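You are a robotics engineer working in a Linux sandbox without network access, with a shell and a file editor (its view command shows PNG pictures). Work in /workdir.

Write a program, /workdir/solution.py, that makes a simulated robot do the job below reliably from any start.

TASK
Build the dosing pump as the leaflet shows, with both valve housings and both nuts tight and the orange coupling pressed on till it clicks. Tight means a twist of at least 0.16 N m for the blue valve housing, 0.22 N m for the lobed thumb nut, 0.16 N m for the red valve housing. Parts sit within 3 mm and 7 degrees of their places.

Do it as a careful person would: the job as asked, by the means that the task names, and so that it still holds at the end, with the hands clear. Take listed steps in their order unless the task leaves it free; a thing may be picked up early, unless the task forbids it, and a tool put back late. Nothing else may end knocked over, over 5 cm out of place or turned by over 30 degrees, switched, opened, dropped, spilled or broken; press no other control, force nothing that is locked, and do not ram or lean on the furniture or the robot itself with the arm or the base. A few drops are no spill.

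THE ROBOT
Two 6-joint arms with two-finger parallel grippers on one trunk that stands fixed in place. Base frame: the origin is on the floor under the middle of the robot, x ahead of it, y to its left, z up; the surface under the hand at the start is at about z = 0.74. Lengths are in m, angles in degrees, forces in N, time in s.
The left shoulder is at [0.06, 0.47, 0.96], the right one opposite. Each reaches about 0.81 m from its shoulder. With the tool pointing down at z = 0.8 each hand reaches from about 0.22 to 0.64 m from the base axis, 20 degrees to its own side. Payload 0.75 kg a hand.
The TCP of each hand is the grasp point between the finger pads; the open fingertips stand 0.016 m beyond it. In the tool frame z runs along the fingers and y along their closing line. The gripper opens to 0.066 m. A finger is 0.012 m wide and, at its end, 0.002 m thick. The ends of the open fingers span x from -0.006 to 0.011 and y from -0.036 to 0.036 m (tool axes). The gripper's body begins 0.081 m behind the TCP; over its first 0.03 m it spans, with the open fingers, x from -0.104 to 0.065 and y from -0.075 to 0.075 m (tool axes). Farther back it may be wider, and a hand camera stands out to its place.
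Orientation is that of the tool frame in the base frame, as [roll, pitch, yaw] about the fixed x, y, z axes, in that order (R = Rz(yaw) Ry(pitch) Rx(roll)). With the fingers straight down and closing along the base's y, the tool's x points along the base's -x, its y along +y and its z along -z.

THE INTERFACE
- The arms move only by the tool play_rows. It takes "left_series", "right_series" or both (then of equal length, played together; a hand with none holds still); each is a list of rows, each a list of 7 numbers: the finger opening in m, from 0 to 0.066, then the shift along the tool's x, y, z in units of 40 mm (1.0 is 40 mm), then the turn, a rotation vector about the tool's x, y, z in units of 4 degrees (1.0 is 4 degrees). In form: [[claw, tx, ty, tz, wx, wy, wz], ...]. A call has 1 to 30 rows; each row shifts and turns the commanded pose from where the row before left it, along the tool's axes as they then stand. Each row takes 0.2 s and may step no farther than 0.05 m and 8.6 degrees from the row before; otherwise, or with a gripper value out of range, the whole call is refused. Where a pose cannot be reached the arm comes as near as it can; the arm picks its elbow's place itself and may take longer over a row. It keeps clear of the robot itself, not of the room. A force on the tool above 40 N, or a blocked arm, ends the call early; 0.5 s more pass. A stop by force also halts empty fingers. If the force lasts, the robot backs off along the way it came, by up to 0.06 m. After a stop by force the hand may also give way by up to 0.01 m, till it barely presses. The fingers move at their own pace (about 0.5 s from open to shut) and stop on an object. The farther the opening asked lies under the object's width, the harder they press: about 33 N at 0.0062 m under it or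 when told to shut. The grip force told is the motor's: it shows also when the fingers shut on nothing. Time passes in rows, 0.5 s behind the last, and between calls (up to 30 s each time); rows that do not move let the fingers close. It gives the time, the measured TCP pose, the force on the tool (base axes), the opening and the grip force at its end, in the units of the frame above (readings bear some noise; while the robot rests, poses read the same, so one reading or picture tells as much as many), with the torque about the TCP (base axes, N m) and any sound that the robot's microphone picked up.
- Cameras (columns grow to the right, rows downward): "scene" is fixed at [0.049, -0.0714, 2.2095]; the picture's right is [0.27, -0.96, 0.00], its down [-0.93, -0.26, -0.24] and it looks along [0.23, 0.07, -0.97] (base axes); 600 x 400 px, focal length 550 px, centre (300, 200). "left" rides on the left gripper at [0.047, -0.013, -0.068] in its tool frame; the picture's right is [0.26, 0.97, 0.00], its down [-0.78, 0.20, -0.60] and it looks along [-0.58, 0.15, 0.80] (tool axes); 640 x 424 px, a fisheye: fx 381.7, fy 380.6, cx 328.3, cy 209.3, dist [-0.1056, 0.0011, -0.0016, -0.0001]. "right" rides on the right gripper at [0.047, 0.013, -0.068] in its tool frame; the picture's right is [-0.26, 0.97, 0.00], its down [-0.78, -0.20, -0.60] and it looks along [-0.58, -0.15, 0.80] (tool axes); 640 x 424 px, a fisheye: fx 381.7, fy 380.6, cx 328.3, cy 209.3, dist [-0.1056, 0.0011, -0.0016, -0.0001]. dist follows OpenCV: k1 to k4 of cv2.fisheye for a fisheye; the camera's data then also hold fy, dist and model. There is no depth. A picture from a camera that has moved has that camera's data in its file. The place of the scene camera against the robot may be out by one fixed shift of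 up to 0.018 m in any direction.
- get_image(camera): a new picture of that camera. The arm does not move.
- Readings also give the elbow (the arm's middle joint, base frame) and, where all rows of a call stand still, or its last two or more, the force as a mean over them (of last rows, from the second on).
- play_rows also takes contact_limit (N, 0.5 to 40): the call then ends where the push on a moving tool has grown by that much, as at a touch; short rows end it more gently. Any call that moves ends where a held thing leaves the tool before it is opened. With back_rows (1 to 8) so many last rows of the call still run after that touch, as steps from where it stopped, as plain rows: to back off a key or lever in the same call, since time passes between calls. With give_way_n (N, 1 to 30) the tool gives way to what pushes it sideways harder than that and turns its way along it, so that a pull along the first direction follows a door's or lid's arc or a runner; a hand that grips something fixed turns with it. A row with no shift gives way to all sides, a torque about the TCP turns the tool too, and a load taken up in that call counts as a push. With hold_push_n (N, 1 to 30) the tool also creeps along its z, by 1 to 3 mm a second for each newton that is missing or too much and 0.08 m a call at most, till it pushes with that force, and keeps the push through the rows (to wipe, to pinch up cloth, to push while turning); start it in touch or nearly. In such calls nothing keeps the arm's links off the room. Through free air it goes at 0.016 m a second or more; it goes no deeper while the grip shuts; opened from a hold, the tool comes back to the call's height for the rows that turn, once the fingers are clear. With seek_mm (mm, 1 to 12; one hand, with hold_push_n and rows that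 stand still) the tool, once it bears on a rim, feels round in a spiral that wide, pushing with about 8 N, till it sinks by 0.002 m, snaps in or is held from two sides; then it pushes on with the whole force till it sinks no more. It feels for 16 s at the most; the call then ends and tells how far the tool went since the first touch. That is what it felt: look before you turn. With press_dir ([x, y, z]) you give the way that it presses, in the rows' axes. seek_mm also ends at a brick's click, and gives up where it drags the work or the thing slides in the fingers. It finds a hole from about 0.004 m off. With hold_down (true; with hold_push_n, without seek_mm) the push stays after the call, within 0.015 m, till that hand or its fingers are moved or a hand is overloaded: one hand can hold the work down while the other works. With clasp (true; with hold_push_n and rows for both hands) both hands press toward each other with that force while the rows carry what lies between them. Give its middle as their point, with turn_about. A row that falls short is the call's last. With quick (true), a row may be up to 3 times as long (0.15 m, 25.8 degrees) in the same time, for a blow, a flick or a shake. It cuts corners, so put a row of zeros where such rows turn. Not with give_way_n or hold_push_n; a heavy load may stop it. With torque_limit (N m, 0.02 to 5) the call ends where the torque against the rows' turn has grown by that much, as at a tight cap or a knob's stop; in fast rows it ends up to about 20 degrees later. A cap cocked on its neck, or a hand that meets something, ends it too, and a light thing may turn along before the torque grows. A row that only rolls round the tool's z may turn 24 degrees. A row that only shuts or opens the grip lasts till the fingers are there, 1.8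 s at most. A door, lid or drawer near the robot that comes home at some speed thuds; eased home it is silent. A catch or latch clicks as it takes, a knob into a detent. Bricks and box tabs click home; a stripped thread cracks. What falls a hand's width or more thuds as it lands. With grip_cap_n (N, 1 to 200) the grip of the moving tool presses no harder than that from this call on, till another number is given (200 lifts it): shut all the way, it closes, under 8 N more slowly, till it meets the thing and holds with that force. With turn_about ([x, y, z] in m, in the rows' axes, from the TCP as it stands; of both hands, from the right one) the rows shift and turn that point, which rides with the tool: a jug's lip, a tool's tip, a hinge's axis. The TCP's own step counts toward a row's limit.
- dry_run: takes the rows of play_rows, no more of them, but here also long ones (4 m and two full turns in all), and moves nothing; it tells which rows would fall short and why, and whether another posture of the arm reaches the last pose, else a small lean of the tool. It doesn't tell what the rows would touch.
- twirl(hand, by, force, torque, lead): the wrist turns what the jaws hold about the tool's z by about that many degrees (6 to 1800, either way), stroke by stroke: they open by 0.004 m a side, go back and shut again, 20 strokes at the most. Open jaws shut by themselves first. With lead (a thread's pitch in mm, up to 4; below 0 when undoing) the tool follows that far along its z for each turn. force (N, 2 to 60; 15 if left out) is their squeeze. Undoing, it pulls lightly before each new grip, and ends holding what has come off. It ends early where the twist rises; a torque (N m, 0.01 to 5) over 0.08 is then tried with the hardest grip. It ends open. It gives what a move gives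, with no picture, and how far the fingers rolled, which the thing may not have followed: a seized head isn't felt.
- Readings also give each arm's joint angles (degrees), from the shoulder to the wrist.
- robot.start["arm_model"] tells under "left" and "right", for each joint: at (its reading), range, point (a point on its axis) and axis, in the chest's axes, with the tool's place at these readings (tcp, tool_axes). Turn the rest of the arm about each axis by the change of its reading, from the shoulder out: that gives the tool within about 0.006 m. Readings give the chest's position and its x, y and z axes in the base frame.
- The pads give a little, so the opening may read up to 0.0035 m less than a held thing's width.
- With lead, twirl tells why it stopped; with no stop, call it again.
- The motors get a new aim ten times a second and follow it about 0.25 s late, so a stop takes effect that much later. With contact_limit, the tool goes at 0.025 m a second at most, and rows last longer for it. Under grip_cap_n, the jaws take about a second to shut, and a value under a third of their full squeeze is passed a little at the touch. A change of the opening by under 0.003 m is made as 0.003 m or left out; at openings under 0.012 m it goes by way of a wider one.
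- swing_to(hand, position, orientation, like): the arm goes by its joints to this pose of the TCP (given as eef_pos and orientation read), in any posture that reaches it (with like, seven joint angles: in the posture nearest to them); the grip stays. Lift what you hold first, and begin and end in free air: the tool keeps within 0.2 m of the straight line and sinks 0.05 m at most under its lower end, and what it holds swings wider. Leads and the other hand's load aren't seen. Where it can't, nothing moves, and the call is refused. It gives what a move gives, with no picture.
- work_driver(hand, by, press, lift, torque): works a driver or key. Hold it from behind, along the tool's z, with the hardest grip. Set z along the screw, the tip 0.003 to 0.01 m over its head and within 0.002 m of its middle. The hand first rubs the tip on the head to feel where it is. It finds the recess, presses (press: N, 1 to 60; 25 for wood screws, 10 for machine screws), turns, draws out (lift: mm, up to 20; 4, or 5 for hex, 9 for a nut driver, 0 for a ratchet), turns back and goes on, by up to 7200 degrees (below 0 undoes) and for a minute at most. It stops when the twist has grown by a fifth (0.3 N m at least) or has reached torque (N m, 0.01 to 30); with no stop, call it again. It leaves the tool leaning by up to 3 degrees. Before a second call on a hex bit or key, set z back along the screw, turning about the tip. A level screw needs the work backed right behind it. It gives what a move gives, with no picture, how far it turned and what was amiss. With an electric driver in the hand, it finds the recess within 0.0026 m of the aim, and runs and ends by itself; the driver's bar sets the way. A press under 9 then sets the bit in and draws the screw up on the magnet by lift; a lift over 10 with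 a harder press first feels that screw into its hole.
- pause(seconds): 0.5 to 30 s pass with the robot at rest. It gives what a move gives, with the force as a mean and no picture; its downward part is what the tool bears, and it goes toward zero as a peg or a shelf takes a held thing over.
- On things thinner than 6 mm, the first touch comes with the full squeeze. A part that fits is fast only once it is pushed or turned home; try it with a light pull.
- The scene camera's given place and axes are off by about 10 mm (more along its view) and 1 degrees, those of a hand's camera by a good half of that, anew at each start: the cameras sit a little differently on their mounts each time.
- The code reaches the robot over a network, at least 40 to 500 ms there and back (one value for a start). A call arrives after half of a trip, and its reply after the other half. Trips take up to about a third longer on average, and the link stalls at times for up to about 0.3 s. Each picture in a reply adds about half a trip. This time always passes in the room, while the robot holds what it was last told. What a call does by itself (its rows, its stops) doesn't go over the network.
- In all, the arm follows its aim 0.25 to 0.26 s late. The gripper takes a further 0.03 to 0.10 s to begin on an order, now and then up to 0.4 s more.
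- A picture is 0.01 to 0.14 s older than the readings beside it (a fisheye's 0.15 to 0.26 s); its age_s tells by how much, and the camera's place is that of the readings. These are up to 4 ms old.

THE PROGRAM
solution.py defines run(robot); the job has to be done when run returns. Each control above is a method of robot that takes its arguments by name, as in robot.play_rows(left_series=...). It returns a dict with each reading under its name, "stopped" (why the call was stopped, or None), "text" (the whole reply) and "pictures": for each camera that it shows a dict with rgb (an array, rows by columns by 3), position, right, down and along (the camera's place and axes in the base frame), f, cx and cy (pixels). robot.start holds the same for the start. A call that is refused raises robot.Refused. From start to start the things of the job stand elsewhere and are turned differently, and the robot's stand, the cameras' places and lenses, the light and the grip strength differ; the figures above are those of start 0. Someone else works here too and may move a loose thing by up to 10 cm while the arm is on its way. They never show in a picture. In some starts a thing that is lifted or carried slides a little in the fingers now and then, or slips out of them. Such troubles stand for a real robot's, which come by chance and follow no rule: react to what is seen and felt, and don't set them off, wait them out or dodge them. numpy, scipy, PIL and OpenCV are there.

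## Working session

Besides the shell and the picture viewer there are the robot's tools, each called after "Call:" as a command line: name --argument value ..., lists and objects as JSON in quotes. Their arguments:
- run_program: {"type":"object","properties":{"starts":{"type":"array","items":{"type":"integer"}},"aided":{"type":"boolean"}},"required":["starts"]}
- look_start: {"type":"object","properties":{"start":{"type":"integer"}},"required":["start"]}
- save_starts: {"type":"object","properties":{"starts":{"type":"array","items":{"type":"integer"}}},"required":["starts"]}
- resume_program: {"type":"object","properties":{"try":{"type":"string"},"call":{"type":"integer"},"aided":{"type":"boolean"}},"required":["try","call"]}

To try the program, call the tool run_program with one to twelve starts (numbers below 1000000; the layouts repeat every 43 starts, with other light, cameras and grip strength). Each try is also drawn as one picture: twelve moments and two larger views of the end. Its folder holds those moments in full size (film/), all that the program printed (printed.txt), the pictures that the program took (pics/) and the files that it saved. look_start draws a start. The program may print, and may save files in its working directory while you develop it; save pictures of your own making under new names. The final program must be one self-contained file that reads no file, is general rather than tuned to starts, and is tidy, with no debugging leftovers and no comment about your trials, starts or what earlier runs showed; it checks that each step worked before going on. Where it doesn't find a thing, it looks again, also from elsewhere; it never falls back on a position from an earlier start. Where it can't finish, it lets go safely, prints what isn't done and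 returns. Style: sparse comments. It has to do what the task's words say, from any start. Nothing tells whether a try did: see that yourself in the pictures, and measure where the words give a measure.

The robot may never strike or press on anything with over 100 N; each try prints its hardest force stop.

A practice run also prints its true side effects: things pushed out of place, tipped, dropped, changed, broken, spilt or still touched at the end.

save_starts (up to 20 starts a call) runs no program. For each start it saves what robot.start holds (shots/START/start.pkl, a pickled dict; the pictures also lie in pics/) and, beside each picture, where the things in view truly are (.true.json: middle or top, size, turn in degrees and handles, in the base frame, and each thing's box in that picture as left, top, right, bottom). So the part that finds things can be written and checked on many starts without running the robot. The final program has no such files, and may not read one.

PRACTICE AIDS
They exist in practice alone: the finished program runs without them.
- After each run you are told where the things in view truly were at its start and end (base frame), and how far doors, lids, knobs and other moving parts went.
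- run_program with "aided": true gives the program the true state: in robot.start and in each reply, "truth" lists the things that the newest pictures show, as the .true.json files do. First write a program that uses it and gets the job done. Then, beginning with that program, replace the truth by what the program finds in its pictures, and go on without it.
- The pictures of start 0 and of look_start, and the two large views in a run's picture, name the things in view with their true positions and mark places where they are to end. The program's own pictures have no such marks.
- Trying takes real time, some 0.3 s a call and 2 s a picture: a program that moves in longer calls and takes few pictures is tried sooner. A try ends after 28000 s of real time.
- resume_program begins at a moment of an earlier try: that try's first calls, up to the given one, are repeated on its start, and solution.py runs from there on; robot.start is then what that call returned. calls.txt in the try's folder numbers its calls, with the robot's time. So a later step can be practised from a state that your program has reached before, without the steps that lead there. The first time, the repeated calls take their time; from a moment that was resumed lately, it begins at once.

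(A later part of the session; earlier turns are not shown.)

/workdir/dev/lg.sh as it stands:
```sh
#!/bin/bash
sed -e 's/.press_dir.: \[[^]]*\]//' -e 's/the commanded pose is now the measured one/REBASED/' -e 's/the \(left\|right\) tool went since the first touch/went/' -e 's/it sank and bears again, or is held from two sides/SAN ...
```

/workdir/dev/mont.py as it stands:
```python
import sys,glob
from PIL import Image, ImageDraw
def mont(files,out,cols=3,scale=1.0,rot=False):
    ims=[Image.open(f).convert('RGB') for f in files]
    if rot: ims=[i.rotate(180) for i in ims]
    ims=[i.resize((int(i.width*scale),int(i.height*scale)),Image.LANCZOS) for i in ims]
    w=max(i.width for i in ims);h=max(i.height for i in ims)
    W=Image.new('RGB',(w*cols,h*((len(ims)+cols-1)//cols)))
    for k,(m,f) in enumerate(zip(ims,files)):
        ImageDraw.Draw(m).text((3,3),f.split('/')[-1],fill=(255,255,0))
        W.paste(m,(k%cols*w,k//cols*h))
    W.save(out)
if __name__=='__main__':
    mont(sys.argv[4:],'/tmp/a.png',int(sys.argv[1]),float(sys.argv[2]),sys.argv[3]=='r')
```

View /tmp/a.png

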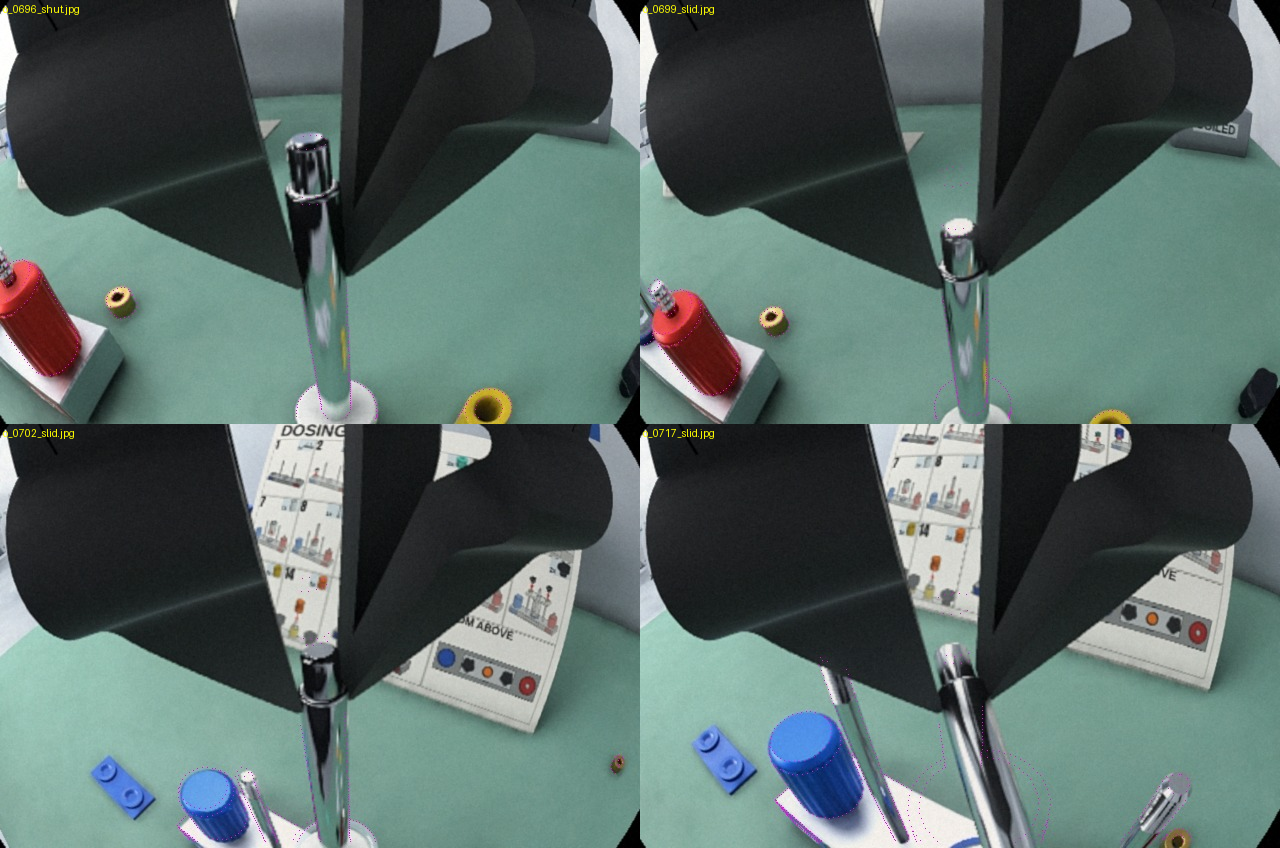

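```bash
cd /workdir; cat src/c_vision.py
```

```text
# ---------------------------------------------------------------- pictures

def against_mat(rgb):
    """Log redness, blueness and brightness, each relative to the green mat near by."""
    log = np.log(cv2.GaussianBlur(rgb.astype(np.float32), (0, 0), 0.8) + 8)
    full = np.dstack([log[..., 0] - log[..., 1], log[..., 2] - log[..., 1], log[..., 1]])
    small = full[::4, ::4]
    u, v, w = small.transpose(2, 0, 1)
    green = (u < -0.1) & (u > -0.6) & (v < 0.12) & (v > -0.4) & (w > 3.9) & (u + v < -0.2)
    if green.sum() < 50:
        return full - np.float32([-0.3, -0.07, 5.1])
    usual = np.median(small[green], 0)
    mat = cv2.erode(np.float32(green & (length(small[..., :2] - usual[:2]) < 0.07)), np.ones((3, 3)))[..., None]
    both = np.dstack([small * mat, mat])
    near, far = cv2.GaussianBlur(both, (0, 0), 5), cv2.GaussianBlur(both, (0, 0), 18)
    wide = (far[..., :3] + 1e-3 * usual) / (far[..., 3:] + 1e-3)
    local = (near[..., :3] + 0.02 * wide) / (near[..., 3:] + 0.02)
    return full - cv2.resize(np.float32(local), rgb.shape[1::-1])


def colours(rgb):
    u, v, w = against_mat(rgb).transpose(2, 0, 1)
    warm, dark = (u > 0.15) & (v < -0.2), (w < -0.85) & (abs(u - 0.2) < 0.3) & (abs(v - 0.15) < 0.3)
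    return {'mat': (np.hypot(u, v) < 0.075) & (w > -0.85),
            'red': (u > 0.7) & (v > -0.3),
            'orange': warm & (u > 0.65) & (v < -0.3),
            'yellow': warm & (u <= 0.65),
            'blue': (v > 0.36) & (u < 0.08),
            'teal': (u < -0.2) & (abs(v) < 0.2),
            'dark': dark,
            'pale': (u > 0.065) & (u < 0.5) & (v > -0.15) & (v < 0.33) & ~dark}


class View:
    """A hand camera's picture with the readings that go with it."""

    def __init__(self, arm, picture):
        self.arm, self.joints, self.opening = arm, arm.joints, arm.opening
        self.read = camera_frame(picture) @ inv(arm.mount)
        self.f = np.array([picture['f'], picture['fy']])
        self.centre = np.array([picture['cx'], picture['cy']])
        self.dist = np.r_[np.asarray(picture['dist'])[::-1], 1]
        self.rgb = picture['rgb']
        self.size = np.array(self.rgb.shape[1::-1])
        soft = cv2.GaussianBlur(self.rgb.astype(np.float32), (0, 0), 0.6)
        self.image = soft @ np.float32([[1 / 3, 1.8, 0], [1 / 3, -1.8, -1.8], [1 / 3, 0, 1.8]])
        self.colour = colours(self.rgb)
        self.settle()

    def locate(self):
        self.tool = self.arm.true_pose(self.read, self.joints)
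        self.pose = self.tool @ self.arm.camera()
        self.eye = self.pose[:3, 3]

    def settle(self):
        """Takes over the arm's present calibration."""
        self.locate()
        hidden = np.zeros(self.rgb.shape[:2], np.uint8)
        for side in (1, -1):
            for piece in FINGER:
                self.paint(hidden, apply(self.tool, on_finger(piece, side, self.opening)), bent=True)
        grow = 7 if self.arm.calibrated else 41
        self.hidden = cv2.dilate(hidden, np.ones((grow, grow), np.uint8)) > 0
        self.hidden |= ~self.within(np.mgrid[:self.size[0], :self.size[1]].T, 2)

    def cover(self, bodies):
        for body in bodies:
            for prism in body.shape.prisms:
                P = apply(body.pose, prism.corners)
                if self.within(self.project(P)).any():
                    self.paint(self.hidden.view(np.uint8), P, bent=len(P) == 8)

    def project(self, P):
        Q = (P - self.eye) @ self.pose[:3, :3]
        r = length(Q[..., :2]) + 1e-9
        angle = np.minimum(np.arctan2(r, Q[..., 2]), 1.45)
        return Q[..., :2] * (angle * np.polyval(self.dist, angle ** 2) / r)[..., None] * self.f + self.centre

    def ground(self, uv, z):
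        m = (np.asarray(uv, float) - self.centre) / self.f
        angle = bent = length(m) + 1e-9
        for _ in range(8):
            angle = bent / np.polyval(self.dist, angle ** 2)
        ray = np.concatenate([m * (np.sin(angle) / bent)[..., None], np.cos(angle)[..., None]], -1)
        ray = ray @ self.pose[:3, :3].T
        return self.eye + ray * ((z - self.eye[2]) / np.minimum(ray[..., 2], -0.05))[..., None]

    def paint(self, mask, P, origin=(0, 0), bent=False):
        if bent:
            P = (P[:, None, None] + (P[:, None] - P[:, None, None]) * np.linspace(0, 0.5, 3)[:, None]).reshape(-1, 3)
        cv2.fillConvexPoly(mask, cv2.convexHull(np.int32((self.project(P) - origin) * 8)), 1, shift=3)

    def pick(self, mask, uv):
        i = np.clip(np.round(uv).astype(int), 0, self.size - 1)
        return mask[i[..., 1], i[..., 0]]

    def within(self, uv, border=5):
        return ((uv > border) & (uv < self.size - border)).all(-1) & (length((uv - self.centre) / self.f) < 0.88)

    def scale(self, p):
        """Millimetres per pixel at a point."""
        return length(p - self.eye) / self.f[0]

    def shows(self, P, others=()):
        uv = self.project(P)
        seen = self.within(uv) & ~self.pick(self.hidden, uv)
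        for body in others:
            to = body.middle - self.eye
            near = length(cross(unit(P - self.eye), to)) < np.hypot(body.shape.radius, body.shape.height / 2) + 2
            near &= seen
            if near.any():
                back = inv(body.pose)
                eye, Q = apply(back, self.eye), apply(back, P[near])
                seen[near] = ~body.shape.hides(eye, Q + 2.5 * unit(eye - Q), 0.7)
        return seen

    @cached_property
    def to_edges(self):
        """For each of eight directions, how far each pixel is from an edge that runs across it."""
        soft = cv2.GaussianBlur(self.image, (0, 0), 0.7)
        dx, dy = (cv2.Sobel(soft, -1, *order, scale=0.25) for order in ((1, 0), (0, 1)))
        ways = np.float32([(np.cos(a), np.sin(a)) for a in np.arange(8) * np.pi / 8])
        slopes = np.array([length(c * dx + s * dy) for c, s in ways])
        least, out = np.maximum(0.85 * slopes.max(0), 8), []
        for slope, way in zip(slopes, ways):
            beside = np.maximum(*(ndimage.shift(slope, sign * way[::-1], order=1) for sign in (1, -1)))
            out.append(cv2.distanceTransform(np.uint8(slope < np.maximum(least, beside)), cv2.DIST_L2, 3))
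        return np.array(out)

    def nearness(self, uv, normal, width):
        """How near each pixel is to an edge with that normal; neutral where the view is blocked."""
        way = np.round(np.arctan2(normal[:, 1], normal[:, 0]) * 8 / np.pi).astype(int) % 8
        u, v = np.clip(np.round(uv).astype(int), 0, self.size - 1).transpose(2, 0, 1)
        return np.where(self.hidden[v, u], 0.3, np.exp(-0.5 * (self.to_edges[way, v, u] / width) ** 2))

    def seek_edges(self, P, along, reach):
        """For each point, the normal of its line in the picture, the nearest edge on it and its strength."""
        uv = self.project(P)
        tangent = unit(self.project(P + 0.1 * along) - uv)
        normal = tangent[:, ::-1] * [1, -1]
        t = np.arange(-reach - 1.5, reach + 1.51, 0.5)
        profile = 0
        for aside in (-0.8, 0, 0.8):
            p = np.float32((uv + aside * tangent)[:, None] + t[:, None] * normal[:, None])
            profile = profile + cv2.remap(self.image, p[..., 0], p[..., 1], cv2.INTER_LINEAR) / 3
        slope, t = length(profile[:, 4:] - profile[:, :-4]), t[3:-3]
        peak = (slope[:, 1:-1] >= slope[:, :-2]) & (slope[:, 1:-1] > slope[:, 2:])
        worth = np.sqrt(slope[:, 1:-1]) * peak * np.exp(-0.7 * (t / reach) ** 2)
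        i, j = np.arange(len(P)), worth.argmax(1)
        a, b, c = slope[i, j], slope[i, j + 1], slope[i, j + 2]
        off = t[j] + np.clip(0.25 * (a - c) / np.minimum(a - 2 * b + c, -1e-6), -0.5, 0.5)
        return normal, uv + off[:, None] * normal, b * peak[i, j]


def camera_frame(picture):
    u, _, v = np.linalg.svd(np.array([picture['right'], picture['down'], picture['along']]).T)
    return frame(np.array(picture['position']) * 1000, u @ v)


class Sight:
    """The edges of one thing as found in one picture."""

    def __init__(self, view, pose, P, along, reach):
        self.view, self.expected = view, len(P)
        self.P, self.along, self.normal, self.found = P, along, P[:, :2], P[:, :2]
        if len(P):
            normal, found, strength = view.seek_edges(apply(pose, P), along @ pose[:3, :3].T, reach)
            good = strength > 7
            self.P, self.along, self.normal, self.found = P[good], along[good], normal[good], found[good]
        self.weight = np.ones(len(self.P))

    @classmethod
    def of(cls, view, body, reach, others=()):
        P, along = body.shape.outline(apply(inv(body.pose), view.eye), 3 * view.scale(body.middle))
        seen = view.shows(apply(body.pose, P), [b for b in others if b is not body])
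        return cls(view, body.pose, P[seen], along[seen], reach)

    def miss(self, pose):
        return ((self.view.project(apply(pose, self.P)) - self.found) * self.normal).sum(1)

    def reweigh(self, pose, width):
        self.weight = 1 / (1 + (self.miss(pose) / width) ** 2) ** 2

    def support(self, pose):
        return (abs(self.miss(pose)) < 1.0).sum() / max(self.expected, 1)

    def equations(self, pose):
        """Normal equations for a nudge of the thing."""
        P = apply(pose, self.P)
        uv = self.view.project(P + 0.05 * np.vstack([np.zeros(3), np.eye(3)])[:, None])
        slope = ((uv[1:] - uv[0]) * self.normal).sum(-1).T / 0.05
        J = np.hstack([slope, cross(P - pose[:3, 3], slope)])
        weighted = J.T * self.weight
        return weighted @ J, -weighted @ ((uv[0] - self.found) * self.normal).sum(1)


class Traced:
    """A thing's outline just as one picture shows it, free of the model's small faults."""

    def __init__(self, view, body, others):
        sight, self.height = Sight.of(view, body, 3, others), body.shape.height
        miss = sight.miss(body.pose)
        across = at_height(sight.normal, 0) @ view.pose[:3, :3].T @ body.pose[:3, :3]
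        sight.P = sight.P + across
        P = sight.P - across * (1 + miss / (sight.miss(body.pose) - miss))[:, None]
        self.P, self.along = P[abs(miss) < 2.5], sight.along[abs(miss) < 2.5]

    def outline(self, eye, step):
        return self.P, self.along


def scan(view, body, others, span, turns):
    """The poses, slid by up to span and turned, in which the thing's outline best meets the picture's edges."""
    scale = view.scale(body.middle)
    P, along = body.shape.outline(apply(inv(body.pose), view.eye), 5 * scale)
    P, along = apply(body.pose, P), along @ body.pose[:3, :3].T
    seen = np.flatnonzero(view.shows(P, [b for b in others if b is not body]))
    if len(seen) < 10:
        return []
    P, along = P[seen[::len(seen) // 250 + 1]], along[seen[::len(seen) // 250 + 1]]
    step = max(2.5 * scale, span / 14)
    line = np.arange(-int(span / step), int(span / step) + 1) * step
    slides = np.array([(x, y, 0) for x in line for y in line])
    spins = [swung(np.eye(4), body.middle, a) for a in turns]
    score = []
    for spin in spins:
        uv = view.project(apply(spin, P) + slides[:, None])
        tangent = view.project(apply(spin, P + 0.1 * along)) - uv[len(slides) // 2]
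        score.append(view.nearness(uv, tangent[:, ::-1] * [1, -1], max(2.0, 0.6 * step / scale)).mean(1))
    score = np.reshape(score, (len(turns), len(line), len(line)))
    peaks = np.flatnonzero(score == ndimage.maximum_filter(score, (3, 5, 5)))
    return [shifted(spins[i // len(slides)] @ body.pose, slides[i % len(slides)])
            for i in peaks[np.argsort(-score.flat[peaks])][:5]]


def fit(views, body, doubt, others=(), reaches=(6, 3, 2), hinge=None):
    """Moves the body onto its edges; doubt says how far it may be off along and about the hinge's axes."""
    start, A = body.pose, np.eye(6)
    if hinge is not None:
        A[:3, 3:] = cross(np.eye(3), hinge[:3, 3] - start[:3, 3]).T
        A = np.kron(np.eye(2), hinge[:3, :3].T) @ A
    prior = A.T @ np.diag(1 / doubt ** 2) @ A
    for reach in reaches:
        sights = [Sight.of(view, body, reach, others) for view in views]
        for width in (reach, reach / 2, reach / 2.5):
            H, b = prior.copy(), prior @ gap(body.pose, start)
            for sight in sights:
                sight.reweigh(body.pose, width)
                dH, db = sight.equations(body.pose)
                trust = 1 / (1 + len(sight.P) / 60)
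                H, b = H + trust * dH, b + trust * db
            body.pose = nudged(body.pose, np.linalg.solve(H, b))
    return sights


def match(view, body, others, doubt, span, turns=(0,)):
    """Seeks the thing within span of its pose; tells how well its edges agree, how many do, and its pose."""
    others = [b for b in others if b is not body]

    def settled(pose, reaches):
        probe = Body(body.kind, pose, body.shape)
        sight = fit([view], probe, doubt, others, reaches)[0]
        return sight.support(probe.pose) - 0.003 * length(gap(body.pose, probe.pose)[:2]), len(sight.P), probe.pose

    best = max((settled(pose, (6, 4, 2.5)) for pose in [body.pose] + scan(view, body, others, span, turns)), key=front)
    steps = 1.4 * np.array([(1, 0, 0), (-1, 0, 0), (0, 1, 0), (0, -1, 0)])
    return max([best] + [settled(shifted(best[2], step), (3, 2.5)) for step in steps], key=front)
```

```bash
cd /workdir; echo == 19; dev/lg.sh 039_start19 200 | awk '$1>=652 && $1<=691' | cut -c1-190; echo == 15; dev/lg.sh 039_start15 200 | awk '$1>=725 && $1<=793' | cut -c1-190
```

```text
== 19
 652   shut 11.2 33.2 support 0.70 [ 0.4 -0.3] [ 3.3  0.5 11.3]
 655   hold 11.2 n 197 support 0.80 -> 0.80 [-0.4  0.4  0.1] [-0.1 -0.2  0. ] est lean 0.5 foot [465.2  53.9 765.7]
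 655   short 0
 658   hold 11.2 n 197 support 0.75 -> 0.75 [ 0.   0.3 -0. ] [-0.1 -0.   0. ] est lean 0.8 foot [385.4 -52.7 870.6]
 658   base support 0.71 n 327 [ 0.3 -0.5 -0. ] z 0.1 yaw -0.3
 661   approach True 4 off [-1.  -0.2 70.4] tilt [-0.7  0.1  0.2] F [-4.7  6.8 -3.5] t 1253.2
 662   press off [ 0.2  2.1 24.2] tilt [-0.6 -0.1  0.4] F [-0.1 -0.1  1.4] t 1257.5
 663   press off [ 2.2 -1.3  0.3] tilt [-1.6 -0.5  0.5] F [-0.4 -3.4  8. ] t 1260.8
 664   hold 11.2 n 197 support 0.74 -> 0.89 [ 2.1  0.1 -5.8] [0.  2.2 0. ] est lean 0.8 foot [385.4 -51.1 786.8]
 665   press off [-1.4  4.6  5. ] tilt [0.8 0.9 0.4] F [-2.1  2.4  2.3] t 1264.0
 666     >> {'hold_push_n': 4, , 'seek_mm': 3} went: [-0.0003, 0.0017, -0.0015]
 666   seek off [-1.1  5.3  3.5] tilt [0.2 0.6 1.7] F [ 3.1 -5.3  8. ] t 1281.8
 667   press off [-2.6  7.1  3.8] tilt [0.6 0.9 0.7] F [ 0.6 -2.9  4. ] t 1283.8
 668     >> {'hold_push_n': 4, , 'seek_mm': 3} went: [-0.0019, 0.0023, -0.0014]
 668   seek off [-5.  10.9  2.2] tilt [ 1.4  1.  -0.6] F [-4.4  6.4 -1.8] t 1301.0
 672   hold 11.2 n 197 support 0.55 -> 0.94 [-12.7  -0.2   4. ] [ 0.1 -7.9 -0. ] est lean 5.4 foot [385.7 -53.2 793.3]
 672   base support 0.53 n 802 [-0.5  0.6  0. ] z 0.2 yaw -0.5
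 673   press off [ 2.7 -3.6  8.7] tilt [-5.7 -3.  -0.4] F [ 2.3 -3.6  1.4] t 1309.5
 674     >> {'hold_push_n': 4, , 'seek_mm': 3} went: [0.0001, 0.0, -0.0018]
 674   seek off [ 5.7 -7.6  1.5] tilt [-7.4 -4.2  0.1] F [ 4.5 -7.9  9. ] t 1328.1
 680   hold 11.2 n 197 support 0.86 -> 0.86 [ 0.3  0.1 -0.5] [-0.   0.3  0. ] est lean 6.9 foot [389.  -57.4 794.6]
 680   base support 0.56 n 830 [ 1.2 -0.8 -0.2] z -0.0 yaw -1.2
 681   press off [ 5.2 -7.8  5.5] tilt [-7.5 -4.2  0.5] F [ 1.6 -4.7 -0.1] t 1339.4
 686   hold 11.2 n 197 support 0.67 -> 0.83 [ 4.8 -0.3 -2.4] [ 0.1  3.3 -0. ] est lean 4.3 foot [386.4 -54.6 798.6]
 686   base support 0.66 n 847 [-1.7  1.9  1.2] z 1.2 yaw -0.4
 687   press off [ 5.  -6.6  9.8] tilt [-5.1 -2.7 -0.5] F [ 2.  -4.6  0.3] t 1349.5
 690 TROUBLE the piston does not go in
 691 TROUBLE no room to put the piston down
== 15
 726   look yoke support 0.94 patch 0.81 [0.2 0.6] tilt 8 [ 51.  17. 126.   3.  31. -34.]
 732   approach 7 [ 1.1 -0.  -0.6  0.  -0.2 -0. ]
 734   shut 41.3 32.9 support 0.87 [-0.8  1. ] [ 2.5 -0.5 14.2]
 737   hold 41.3 n 415 support 1.00 -> 1.00 [-0.1 -0.1 -0.1] [-0.  -0.8 -0. ] est lean 0.4 foot [ 276.1 -198.   765.3]
 737   short 0
 740   hold 41.3 n 415 support 0.99 -> 0.99 [ 0.  -0.1  0.1] [ 0.  0. -0.] est lean 1.4 foot [434.6 -50.6 942. ]
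 740   base support 0.00 n 0 [0.  0.  0.5] z 0.0 yaw -1.1
 743   base support 0.63 n 212 [ 0.   0.2 -0. ] z -0.5 yaw -4.2
 746   hold 41.3 n 415 support 1.00 -> 1.00 [-0.  -0.1 -0. ] [ 0.  -0.1 -0. ] est lean 0.5 foot [433.2 -49.5 929.2]
 749   approach True 4 off [ 0.  -0.6 56.9] tilt [-0.2  0.1 -0.1] F [3.6 1.9 2.3] t 1215.3
 753   approach True 5 off [-0.2 -0.2 31.6] tilt [ 0.  -0.  -0.1] F [1.9 2.6 2.2] t 1219.5
 754   press off [-0.2  0.4 30.8] tilt [ 0.3 -0.1 -0.1] F [-2.7 -1.7  2.8] t 1223.0
 755     >> {'hold_push_n': 4, , 'seek_mm': 3} went: [-0.0004, 0.0021, -0.007] | stop3: SANK; REBASED
 755   seek off [-1.   2.4 23.7] tilt [-0.4  0.7  1.1] F [4.3 5.7 5.1] t 1230.3
 756   press off [-0.9  2.6 23.1] tilt [-0.3  0.6  1.3] F [6.5 7.2 5.1] t 1233.3
 757     >> {'hold_push_n': 4, , 'seek_mm': 3} went: [0.0009, -0.0002, -0.0049] | stop3: SANK; REBASED
 757   seek off [ 0.1  3.1 17.9] tilt [1.5 0.5 2.3] F [-3.6 -3.5  1.6] t 1244.4
 758   press off [ 0.1  3.  17.9] tilt [1.5 0.4 2.3] F [0.5 1.2 3.1] t 1247.0
 761   hold 41.3 n 415 support 0.15 -> 0.97 [ 1.1 -0.1 -0.8] [ 0.  10.9  0. ] est lean 9.7 foot [434.7 -49.2 887.1]
 761   base support 0.54 n 71 [-0.2 -0.1  1.3] z 0.8 yaw -7.6
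 771   approach False 9 off [ 2.1  0.  31.1] tilt [-6.3  5.4  0.8] F [3.4 2.4 0.9] t 1261.4
 772   press off [ 1.7  0.2 30.2] tilt [-6.3  5.5  0.8] F [ 0.  -0.3  1.9] t 1265.0
 773     >> {'hold_push_n': 4, , 'seek_mm': 3} went: [0.0038, -0.0003, -0.0061] | stop3: SANK; REBASED
 773   seek off [ 5.7  0.5 23.2] tilt [-5.3  5.5  1.2] F [-1.6 -1.2 -0.2] t 1275.2
 774   press off [ 6.   1.1 22.9] tilt [-5.   5.3  1. ] F [2.9 2.7 8.7] t 1278.2
 775     >> {'hold_push_n': 4, , 'seek_mm': 3} went: [-0.0006, -0.0009, -0.0036] | stop3: SANK; REBASED
 775   seek off [ 5.6  0.2 19.2] tilt [-5.2  5.2  0.9] F [-0.8 -1.1  4.3] t 1288.8
 776   press off [ 5.6  0.1 19.2] tilt [-5.2  5.1  0.8] F [2.9 2.2 3.6] t 1291.6
 781     >> {} stop1: the held thing left the tool; REBASED
 782 TROUBLE the yoke is not in the fingers
 793   found yoke 2 [ 184. -161.  745.] score 0.47 False
 793 TROUBLE no way to bring the yoke to its place
 793 TROUBLE no way to bring the yoke to its place
 793 TROUBLE no way to bring the yoke to its place
 793 TROUBLE no way to bring the yoke to its place
```

```bash
cd /workdir; ls runs/039_start15/o_07[3-6]*; python3 dev/mont.py 2 1 n runs/039_start15/o_0740_base.jpg runs/039_start15/o_0743_base.jpg runs/039_start19/o_0658_base.jpg runs/039_start19/o_0664_in.jpg
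```

```text
runs/039_start15/o_0734_shut.jpg
runs/039_start15/o_0740_base.jpg
runs/039_start15/o_0743_base.jpg
runs/039_start15/o_0761_base.jpg
runs/039_start15/o_0761_slid.jpg
```

View /tmp/a.png

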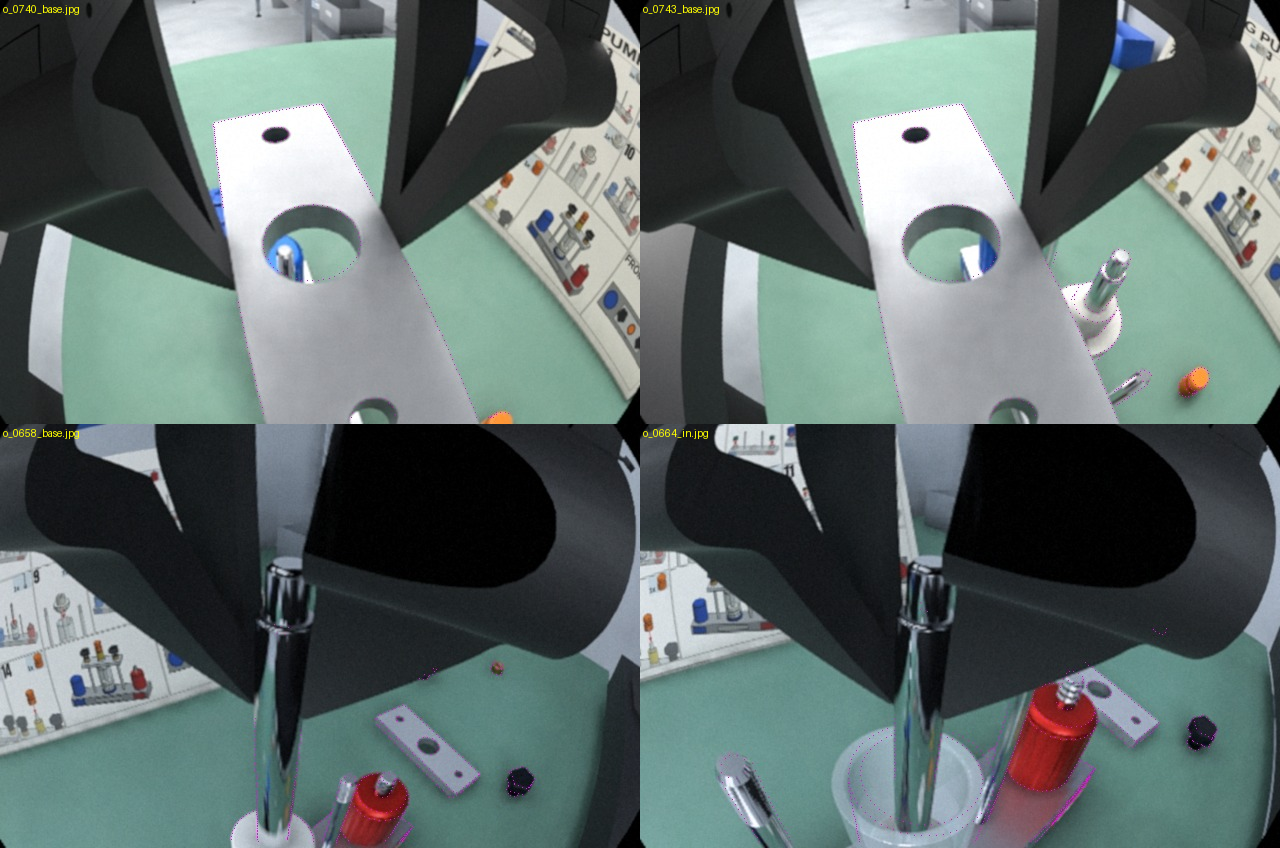

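```bash
cd /workdir; cat dev/t_look.py | head -40; echo == 10; dev/lg.sh 039_start10 200 | awk '($1>=262 && $1<=290) || ($1>=700 && $1<=740)' | cut -c1-170; echo == 18; dev/lg.sh 039_start18 200 | awk '$1>=525 && $1<=552' | cut -c1-190
```

```text
from t_base import *
rng=np.random.default_rng(0); res=[]
for i,c in enumerate(cases):
    if c['type']!='look' or i%2!=int(sys.argv[1]): continue
    try: job,arm,view=setup(c)
    except TypeError: print('skip',i); continue
    k=c['kind']; T=[t for t in c['truth'] if LONG[t['name']]==k and length(np.array(t['centre'])*1000-c['at'])<16]
    d=pickle.load(open(f'/workdir/runs/034_start{c["s"]}/ck_survey.pkl','rb'))
    near=[Body(*b[:2]) for b in d['loose'] if b[0]==k and length(Body(*b[:2]).middle-c['at'])<12]
    if k=='yoke' and not near: continue
    ref=near[0].pose if near else standing(c['at']); out=[]; t0=time.time()
    for off in (np.zeros(6),np.r_[rng.uniform(-7,7,2),0,0,0,0],np.r_[rng.uniform(-7,7,2),0,0,0,0]):
        b=Body(k,nudged(ref,off)); job.loose.append(b); sup=job.confirm(view,b,12); job.loose.remove(b); out.append((sup,Patch(view,b).score,b.middle[:2]))
    there=bool(T) or k=='coupling'
    err=(out[0][2]-np.array(T[0]['centre'][:2])*1000).round(1) if T else None
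    spread_=max(length(o[2]-out[0][2]) for o in out)
    res.append((k,there,out[0][0],out[0][1]))
    if spread_>0.8 or not there or out[0][0]<0.4: print(i,c['s'],c['n'],k,'there' if there else 'GONE','old',c['sup'],[(round(float(o[0]),2),round(float(o[1]),2)) for o in out],'spread %.1f'%spread_,'err',err,'%.1fs'%((time.time()-t0)/3))
pickle.dump(res,open(f'/tmp/look_{sys.argv[1]}.pkl','wb'))
== 10
 262   approach 7 [ 0.4  0.   1.4  0.3  0.2 -0.2]
 264   shut 23.0 15.2 support 0.47 [ 3.3 -0.1] [ 2.5  0.5 14. ]
 267   hold 23.0 n 137 support 0.91 -> 0.91 [-0.1  0.6  0. ] [ 0.  -0.4 -0. ] est lean 0.1 foot [702.3 118.  764.1]
 267   short 0
 270   hold 23.0 n 137 support 0.85 -> 0.85 [0.1 0.7 0.1] [ 0.  -0.1 -0. ] est lean 1.2 foot [485.4   7.7 821.2]
 270   base support 0.83 n 58 [-0.2  1.1 -0.1] z -0.0 yaw -0.1
 273   base support 0.00 n 0 [ 0.   0.  -0.1] z 0.0 yaw 0.1
 273 TROUBLE the base is not where it was
 278   hold 23.0 n 137 support 0.73 -> 0.73 [-0.   0.2  0. ] [-0.  -0.2 -0. ] est lean 0.9 foot [470.1 239.5 767.3]
 278   bare 1.00 of 39
 283   touch off [-1.1  1.  -0.7] tilt [ 0.2  0.5 -0. ] F [-5.7  1.6  2. ] t 385.9
 700   look seal support 0.48 patch 0.69 [-3.4  2.6] tilt 51 [ -32.   54.   73.   33.   94. -143.]
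 705   approach 6 [ 0.4  0.5 -0.6 -0.  -0.3 -0.3]
 707   shut 5.4 17.0 support 0.35 [-2.9  2.1] [ 7.6 20.6 16.2]
 710   hold 5.4 n 149 support 0.95 -> 0.95 [-0.   0.   0.1] [ 0.  -0.1  0. ] est lean 0.9 foot [444.9 349.3 764.8]
 710   short 0
 713   hold 5.4 n 149 support 0.88 -> 0.88 [0.1 0.  0.1] [0. 0. 0.] est lean 1.0 foot [488.6 -97.5 801. ]
 713   base support 0.65 n 921 [1.  0.2 1.3] z 1.5 yaw -0.1
 723   approach True 11 off [-0.7 -0.5  0. ] tilt [ 0.2 -0.1 -0.2] F [-1.   1.7  1. ] t 976.9
 725   approach True 3 off [-0.6 -0.4 -2. ] tilt [-0.1  0.1 -0.5] F [-4.3  5.3  1.4] t 978.5
 730   base support 0.69 n 779 [-0.3 -0.3  0. ] z 1.5 yaw -0.1
 730   gauge seal support 0.33 [-0.   1.5  1. ] z 29.0 own 0.45
 733   base support 0.67 n 142 [ 2.  -3.2 -1.5] z -0.0 yaw -0.4
 733   gauge seal support 0.01 [ 0.  0. -2.] z 26.0 own 0.00
 733 TROUBLE the seal is not in its place
== 18
 526   hold 5.1 n 226 support 0.88 -> 0.88 [ 0.  0. -0.] [ 0. -0. -0.] est lean 0.2 foot [318.5 319.6 765.7]
 526   short 0
 530   hold 5.1 n 226 support 0.75 -> 0.75 [-0.   0.1  0. ] [ 0.  -0.1 -0. ] est lean 1.3 foot [427.3  54.4 797.5]
 530   base support 0.73 n 1303 [-0.9  1.  -0.3] z 0.1 yaw -0.9
 534   approach True 5 off [0.2 1.  2.5] tilt [ 0.4 -0.2  0.3] F [-2.5  5.4  1.6] t 800.4
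 538   approach True 5 off [-0.1 -0.  -1.7] tilt [0.2 0.2 0.3] F [-2.   3.8  1.6] t 803.6
 543   base support 0.76 n 1182 [ 0.3 -0.1  0.2] z 0.3 yaw -0.8
 543   gauge seal support 0.37 [ 0.2 -0.2  6. ] z 34.0 own 0.30
 546   base support 0.86 n 432 [-0.1 -0.3 -0.3] z -0.0 yaw -0.8
 546   gauge seal support 0.01 [ 0.  0. -2.] z 26.0 own 0.00
 549   base support 0.92 n 548 [ 0.1 -0.5 -0.5] z -0.5 yaw -1.1
 549   gauge seal support 0.01 [ 0.  0. -2.] z 26.0 own 0.00
 549 TROUBLE the seal is not in its place
```

```bash
cd /workdir; for r in runs/03[3-9]_start*; do [ -f $r/log.txt ] && awk -v r=$(basename $r) '/MOVE|RELAY|look /{if($2=="look")k=$3; c=0} / shut /{c=0; picks++} / hold /{c++; match($0,/support [-0-9.]+ -> [-0-9.]+/); s=substr($0,RSTART+8,RLENGTH-8); split(s,a," -> "); if(c<=2 && (a[1]!=a[2] || a[1]<0.6)) print r,k,"#"c,substr($0,1,5),s,substr($0,RSTART+RLENGTH,42)} /not in the fingers|left the tool|thud/{print r,k,substr($0,1,110)} END{print r,"picks",picks}' $r/log.txt; done | grep -v "picks $" | awk '/picks/{p+=$3; next} {print} END{print "picks",p}'
```

```text
034_start1 ball #2  220  0.46 -> 0.76  [ 1.4  0.1 -1.2] [-0.  13.  -0.1] est lea
034_start1 red  501     >> play_rows {} stopped in row 1 (left hand): the held thing left the tool; the commanded pose is now
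034_start1 red  502 TROUBLE the red housing is not in the fingers
034_start1 red  533     >> play_rows {} heard: thud
034_start1 red  534     >> play_rows {} heard: thud
034_start10 ball #1  110  0.45 -> 0.45  [-0.2  0.1 -0.2] [-0. -0.  0.] est lean 0
034_start10 ball #1  140  0.42 -> 0.42  [-0.1  0.  -0.2] [-0. -0.  0.] est lean 0
034_start11 seat #1   53  0.47 -> 0.63  [0.2 0.5 0.2] [ 0.   0.7 -0. ] est lean 1
034_start11 seat #2   57  0.55 -> 0.55  [0.  0.1 0. ] [-0. -0.  0.] est lean 0.4 
034_start12 ball #2  163  0.61 -> 0.77  [ 1.1 -0.3 -0.9] [ 0.  11.5  0.2] est lea
034_start2 ball #2  145  0.54 -> 0.67  [ 1.1  0.3 -1.2] [ 0.  11.3  0. ] est lea
034_start2 ball #2  206  0.59 -> 0.72  [ 1.1 -0.3 -0.8] [-0.   9.5 -0.1] est lea
034_start3 ball #1  196  0.65 -> 0.77  [-0.9  0.1 -0.5] [-0.  -6.7 -0. ] est lea
034_start3 ball #1  251  0.49 -> 0.49  [-0.   0.2 -0. ] [-0. -0. -0.] est lean 0
034_start3 ball #2  254  0.59 -> 0.80  [-1.8  0.3  0.5] [ -0.  -10.5  -0.1] est 
034_start4 ball #1  194  0.58 -> 0.58  [ 0.   0.2 -0. ] [-0.  0. -0.] est lean 0
034_start4 ball #1  280  0.77 -> 0.97  [-1.3  0.8  0.8] [-0.  -8.3  0. ] est lea
034_start4 ball #2  284  0.70 -> 0.90  [0.5 0.7 0.2] [-0.   6.1 -0. ] est lean 5
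034_start4 ball #2  308  0.47 -> 0.76  [-2.   0.6  0.6] [ -0.1 -11.8  -0.2] est 
034_start4 seal #2  711  0.35 -> 0.55  [ 0.1 -0.1  0.9] [-0.1 -2.9 -0. ] est lea
034_start4 barrel #2  738  0.49 -> 0.90  [0.1 0.1 5.2] [ 0.1 -1.9 -0. ] est lean 0
034_start4 yoke #2  827  0.70 -> 0.90  [0.  1.  2.4] [ 0.  -0.4  0.3] est lean 0
034_start4 nut #2  983  0.15 -> 0.79  [1.  0.4 5.1] [-0.  -0.8  0. ] est lean 0
034_start5 seat #1   53  0.36 -> 0.36  [-0.2  0.2 -0.3] [-0.  -0.2  0. ] est lea
034_start5 seat #2   56  0.40 -> 0.40  [-0.1  0.2 -0.2] [-0.   0.1  0. ] est lea
034_start7 seat   93     >> play_rows {} heard: thud, thud
034_start9 ball  144     >> play_rows {} heard: thud
034_start9 ball #2  199  0.53 -> 0.70  [ 1.  -0.3 -1. ] [ 0.1 11.1  0.3] est lea
037_start7 ball #2  150  0.15 -> 0.94  [1.3 0.3 2.1] [-0. -0.  0.] est lean 1.7 
038_start0 seat #2   92  0.58 -> 0.58  [ 0.1  0.1 -0. ] [ 0.   0.2 -0. ] est lea
038_start0 barrel #2  604  0.53 -> 0.53  [ 0.3  0.3 -0.3] [-0.1  0.2  0. ] est lea
039_start10 ball #1  169  0.43 -> 0.43  [-0.1  0.2 -0.1] [-0.  0.  0.] est lean 0
039_start10 ball #2  172  0.59 -> 0.59  [-0.1  0.6 -0.3] [0. 0. 0.] est lean 0.4 
039_start13 ball #1  113  0.39 -> 0.39  [-0.  -0.  -0.1] [-0. -0.  0.] est lean 0
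039_start13 ball #2  116  0.51 -> 0.51  [-0.2  0.1 -0.3] [-0. -0.  0.] est lean 0
039_start13 ball #2  142  0.22 -> 0.35  [-0.1 -0.1  2.5] [ 0. -0. -0.] est lean 1
039_start14 ball #2  175  0.66 -> 0.78  [-0.1 -0.3 -0.7] [-0. -0.  0.] est lean 0
039_start14 red #1  463  0.45 -> 0.95  [-2.6 -0.1  4.2] [ 0.  -3.6 -0.1] est lea
039_start14 piston #1  699  0.26 -> 0.43  [-5.1  0.1  8.7] [-0.2 -4.6  0.1] est lea
039_start14 piston #2  702  0.48 -> 0.64  [11.8  1.5 -7.3] [-0.5  7.1  0.2] est lea
039_start14 piston  720     >> play_rows {} heard: thud, thud
039_start15 yoke  781     >> play_rows {} stopped in row 1 (right hand): the held thing left the tool; the commanded pose is no
039_start15 yoke  782 TROUBLE the yoke is not in the fingers
039_start16 ball #2  121  0.60 -> 0.74  [-0.5 -0.1  0. ] [ 0. -0. -0.] est lean 1
039_start17 ball #1  115  0.50 -> 0.50  [-0.   0.1 -0.1] [-0. -0. -0.] est lean 0
039_start17 ball #2  176  0.56 -> 0.56  [-0.2 -0.2 -0.3] [-0.  0.  0.] est lean 1
039_start17 red #2  429  0.23 -> 0.64  [ 2.9 -0.3  3.4] [ 0.2  1.4 -0.1] est lea
039_start18 ball #2  116  0.49 -> 0.62  [-0.2  0.  -0.8] [ 0.  0. -0.] est lean 0
039_start19 ball #1  140  0.50 -> 0.50  [-0.1  0.3 -0.2] [ 0. -0. -0.] est lean 0
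039_start19 red #1  462  0.51 -> 0.51  [ 0.1 -0.  -0.1] [ 0.1  0.2 -0. ] est lea
039_start19 red #2  465  0.45 -> 0.45  [ 0.1  0.  -0. ] [ 0.   0.1 -0. ] est lea
039_start7 seat #2  196  0.58 -> 0.58  [-0.   0.3 -0.1] [-0.   0.6 -0. ] est lea
039_start8 ball #2  148  0.46 -> 0.46  [-0.1  0.3 -0.1] [-0. -0.  0.] est lean 0
039_start8 ball #1  170  0.42 -> 0.42  [0.  0.1 0. ] [ 0.  0. -0.] est lean 0.4 
039_start8 ball #2  173  0.44 -> 0.44  [0.1 0.3 0.1] [-0.  0. -0.] est lean 0.9 
039_start8 seal #1  705  0.57 -> 0.73  [-0.5 -0.1 -0.7] [ 0.  -2.5  0. ] est lea
039_start9 seal #2  686  0.58 -> 0.58  [-0.2  0.  -0.2] [-0.1 -0.9  0. ] est lea
picks 284
```

```bash
cd /workdir; cat dev/t_base.py | head -30; cat src/b_shapes.py | sed -n 1,149p
```

```text
from fake import *
import json,sys
cases=pickle.load(open('cases034.pkl','rb'))
LONG=NAMES
def setup(c):
    d=pickle.load(open(f'/workdir/runs/034_start{c["s"]}/ck_survey.pkl','rb')); job=Job.__new__(Job); job.__dict__.update(d['job']); job.missed=[]
    job.loose=[Body(*b[:2]) for b in d['loose']]; job.fitted=[]; job.base=Body(*d['base'][:2]); job.arms=[]
    for s in d['arms']:
        a=Arm.__new__(Arm); a.__dict__.update(s); job.arms.append(a)
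    pic=json.load(open(c['png'][:-4]+'.json')); pic['rgb']=cv2.imread(c['png'])[...,::-1].copy(); arm=job.arms['right' in c['png'].split('/')[-1]]
    arm.read=camera_frame(pic)@inv(arm.mount); arm.joints=arm.motor_joints(arm.read); arm.opening=c['opening']
    view=View(arm,pic); b=job.base.pose[:3,3]
    order=list(STEPS); 
    job.loose=[x for x in job.loose if order.index(x.kind)>order.index(c['kind'])]
    for k in order[:order.index(c['kind'])]:
        for y in STEPS[k][0]: job.fitted.append(Body(k,job.spot(y,RESTS.get(k,STEPS[k][1]))))
    k=c['kind']; done=c.get('done',[])
    if c['type']=='base' and c['held'] is None and k!='yoke' and not any(length(c['site']-p)<20 for p in done): done=done+[c['site']]
    for p in done:
        y=min(STEPS[k][0],key=lambda y:abs(b[1]+y-p[1])); z=[t['foot_top_z'][0]*1000-740 for t in c['truth'] if LONG[t['name']]==k and length(np.array(t['centre'][:2])*1000-p[:2])<16]
        job.fitted.append(Body(k,job.spot(y,z[0] if z and k!='ball' else (RESTS.get(k,STEPS[k][1])+STEPS[k][1])/2)))
    if c.get('held') is not None: job.loose.append(Body(c['kind'],frame(c['held'],rot_z(heading(job.base.pose[:,0])))))
    return job,arm,view
if __name__=='__main__':
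    rng=np.random.default_rng(0); res=[]
    for i,c in enumerate(cases):
        if c['type']!='base' or i%int(sys.argv[1])!=int(sys.argv[2]): continue
        try: job,arm,view=setup(c)
        except TypeError: print("skip",c["s"],c["n"],c["png"]); continue
        ref=job.base.pose; t0=time.time(); out=[]
# ---------------------------------------------------------------- shapes

def ring(r, y=0.0, lobes=0.0, n=40):
    a = np.arange(n) * 2 * np.pi / n
    r = r + lobes * np.cos(5 * a)
    return np.c_[r * np.cos(a), y + r * np.sin(a)]


def oblong(x, y):
    return np.array([[x, y], [-x, y], [-x, -y], [x, -y]], float)


def at_height(poly, z):
    return np.c_[poly, np.full(len(poly), float(z))]


class Prism:
    def __init__(self, poly, z0, z1, bevel=0.3):
        self.poly, self.z0, self.z1, self.bevel = poly, z0, z1, bevel
        along = unit(np.roll(poly, -1, 0) - poly)
        self.normal = np.c_[along[:, 1], -along[:, 0]]
        self.offset = (self.normal * poly).sum(1)
        self.outward = unit(self.normal + np.roll(self.normal, 1, 0))
        self.corners = np.vstack([at_height(poly, z0), at_height(poly, z1)])

    def edges(self, eye):
        front = self.normal @ eye[:2] > self.offset
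        out = []
        for z, bevel, whole in ((self.z0 + 0.3, 0.3, eye[2] < self.z0), (self.z1 - self.bevel, self.bevel, eye[2] > self.z1)):
            p = at_height(self.poly - bevel * self.outward, z)
            out.append(np.stack([p, np.roll(p, -1, 0)], 1)[front | whole])
        if self.z1 - self.z0 < 4.5:
            return out[1:]
        limb = self.poly[front != np.roll(front, 1)]
        return out + [np.stack([at_height(limb, self.z0 + 1), at_height(limb, self.z1 - 1)], 1)]

    def hides(self, eye, P, margin):
        normal = np.vstack([at_height(self.normal, 0), UP, -UP])
        room = np.r_[self.offset, self.z1, -self.z0] + margin - P @ normal.T
        rate = (eye - P) @ normal.T
        t = room / np.where(abs(rate) < 1e-9, 1e-9, rate)
        return np.where(rate < 0, t, 0).max(1).clip(0) < np.where(rate >= 0, t, 1).min(1).clip(None, 1)


class Shape:
    """Upright prisms, with the rims of holes and other marks as closed lines."""

    def __init__(self, prisms, marks=(), ball=0.0):
        self.prisms, self.marks, self.ball = prisms, list(marks), ball
        self.corners = np.vstack([p.corners for p in prisms])
        self.height = self.corners[:, 2].max()
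        self.radius = length(self.corners[:, :2]).max()
        self.area = cv2.contourArea(cv2.convexHull(np.float32(self.corners @ rot_y(0.5)[:2].T)))

    def edges(self, eye):
        if self.ball:
            d = eye - self.ball * UP
            rim = at_height(ring(self.ball), 0) @ (rot_z(heading(d)) @ rot_y(np.arccos(unit(d)[2]))).T
            rim += self.ball * UP
            return np.stack([rim, np.roll(rim, -1, 0)], 1)
        out = [e for p in self.prisms for e in p.edges(eye)]
        return np.vstack(out + [np.stack([m, np.roll(m, -1, 0)], 1) for m in self.marks])

    def hides(self, eye, P, margin):
        return np.any([p.hides(eye, P, margin) for p in self.prisms], 0)

    def outline(self, eye, step):
        """Points and directions along the edges that show from the eye."""
        P, along = sample(self.edges(eye), step)
        if self.ball:
            return P, along
        seen = ~self.hides(eye, P + 1.5 * unit(eye - P), -0.3)
        return P[seen], along[seen]


def sample(edges, step):
    d = edges[:, 1] - edges[:, 0]
    size = length(d)
    end = np.cumsum(size)
    s = np.arange(step / 2, end[-1], step)
    i = np.searchsorted(end, s)
    return edges[i, 1] - d[i] * ((end[i] - s) / size[i])[:, None], unit(d[i])


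def turned(*steps, bore=0.0):
    """A round shape from its steps (radius, bottom, top, bevel)."""
    prisms = [Prism(ring(r), *rest) for r, *rest in steps]
    return Shape(prisms, [at_height(ring(bore), prisms[-1].z1)] if bore else [])


def label(y):
    return np.array([[-30.1, y + s * 18.3, z] for s, z in ((1, 5.3), (1, 24), (-1, 24), (-1, 5.3))])


PORT_Y, ROD_Y, DECK, PORT_TOP, BOSS_TOP, ROD_TOP = 102.4, 48.1, 27.0, 40.3, 42.0, 149.3

SHAPES = {
    'base': Shape([Prism(oblong(30, 128.3), 3.5, DECK), Prism(ring(16.7), DECK, BOSS_TOP, 1)]
                  + [Prism(ring(15.8, s * PORT_Y), DECK, PORT_TOP, 1) for s in (1, -1)]
                  + [Prism(ring(3.8, s * ROD_Y, n=16), DECK, ROD_TOP, 1) for s in (1, -1)],
                  [at_height(ring(5.5), BOSS_TOP), label(104.8), label(-104.8)]),
    'boss': turned((16.7, 0, BOSS_TOP - DECK)),
    'seat': turned((12.2, 0, 16.2), (8.6, 15.8, 20.4)),
    'ball': Shape([Prism(ring(5), 0, 16), Prism(ring(7.7), 4, 12)], ball=7.9),
    'cage': turned((12.1, 0, 23.3), bore=4.2),
    'blue': turned((20.9, 0, 44.7), (17.6, 47, 50.4)),
    'red': turned((20.9, 0, 44.7), (17.6, 47, 50.4), (5, 50.4, 68)),
    'seal': turned((22.5, 0, 7.5, 0.4), bore=17.2),
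    'barrel': turned((21.5, 0, 74.5), bore=17.7),
    'piston': turned((16.7, 0, 19), (5.8, 19, 119.5), (4.2, 119.5, 131)),
    'gland': turned((16.5, 0, 7.7), (21.8, 7.7, 15.7), (11.8, 15.7, 34.2), bore=6.2),
    'yoke': Shape([Prism(oblong(21.2, 64.2), 0, 10)],
                  [at_height(ring(r, y), 10) for r, y in ((12.4, 0), (4.5, ROD_Y), (4.5, -ROD_Y))]),
    'spacer': turned((10.1, 0, 11.3), bore=4.6),
    'nut': Shape([Prism(ring(8.6), 0, 12.5), Prism(ring(15.3, lobes=1.4), 12.5, 24, 0.5)]),
    'sleeve': turned((11, 0, 22.2), bore=6.4),
    'coupling': turned((11, 0, 12), (6.9, 12, 18.2), (11, 18.2, 26.3, 1)),
}

# A finger in tool axes, with y counted outward from its tip, as two convex pieces.
FINGER = [np.array([[x, y, z] for z, xs, ys in piece for x in xs for y in ys], float) for piece in (
    ((16, (-1, 10), (0, 1.5)), (-42, (-26, 21), (3, 21))),
    ((-42, (-26, 21), (3, 21)), (-50, (-31, 27), (3.5, 23)), (-62, (-33, 27), (4, 25)), (-80, (-26, 20), (5, 25))))]


def on_finger(P, side, opening):
    return (P + [0, opening / 2, 0]) * [1, side, 1]


class Body:
    def __init__(self, kind, pose, shape=None):
        self.kind, self.pose, self.shape = kind, pose, shape or SHAPES[kind]
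        self.turned, self.tight, self.tried = 0.0, False, []

    @property
    def middle(self):
        return apply(self.pose, self.shape.height / 2 * UP)


def joined(base, parts):
    """One shape for the base and the parts that stand on it."""
    prisms, marks = list(base.shape.prisms), list(base.shape.marks)
    for part in parts:
        p = apply(inv(base.pose), part.pose[:3, 3])
        prisms += [Prism(q.poly + p[:2], q.z0 + p[2], q.z1 + p[2], q.bevel) for q in part.shape.prisms]
        marks += [mark + p for mark in part.shape.marks]
    return Shape(prisms, marks)
```

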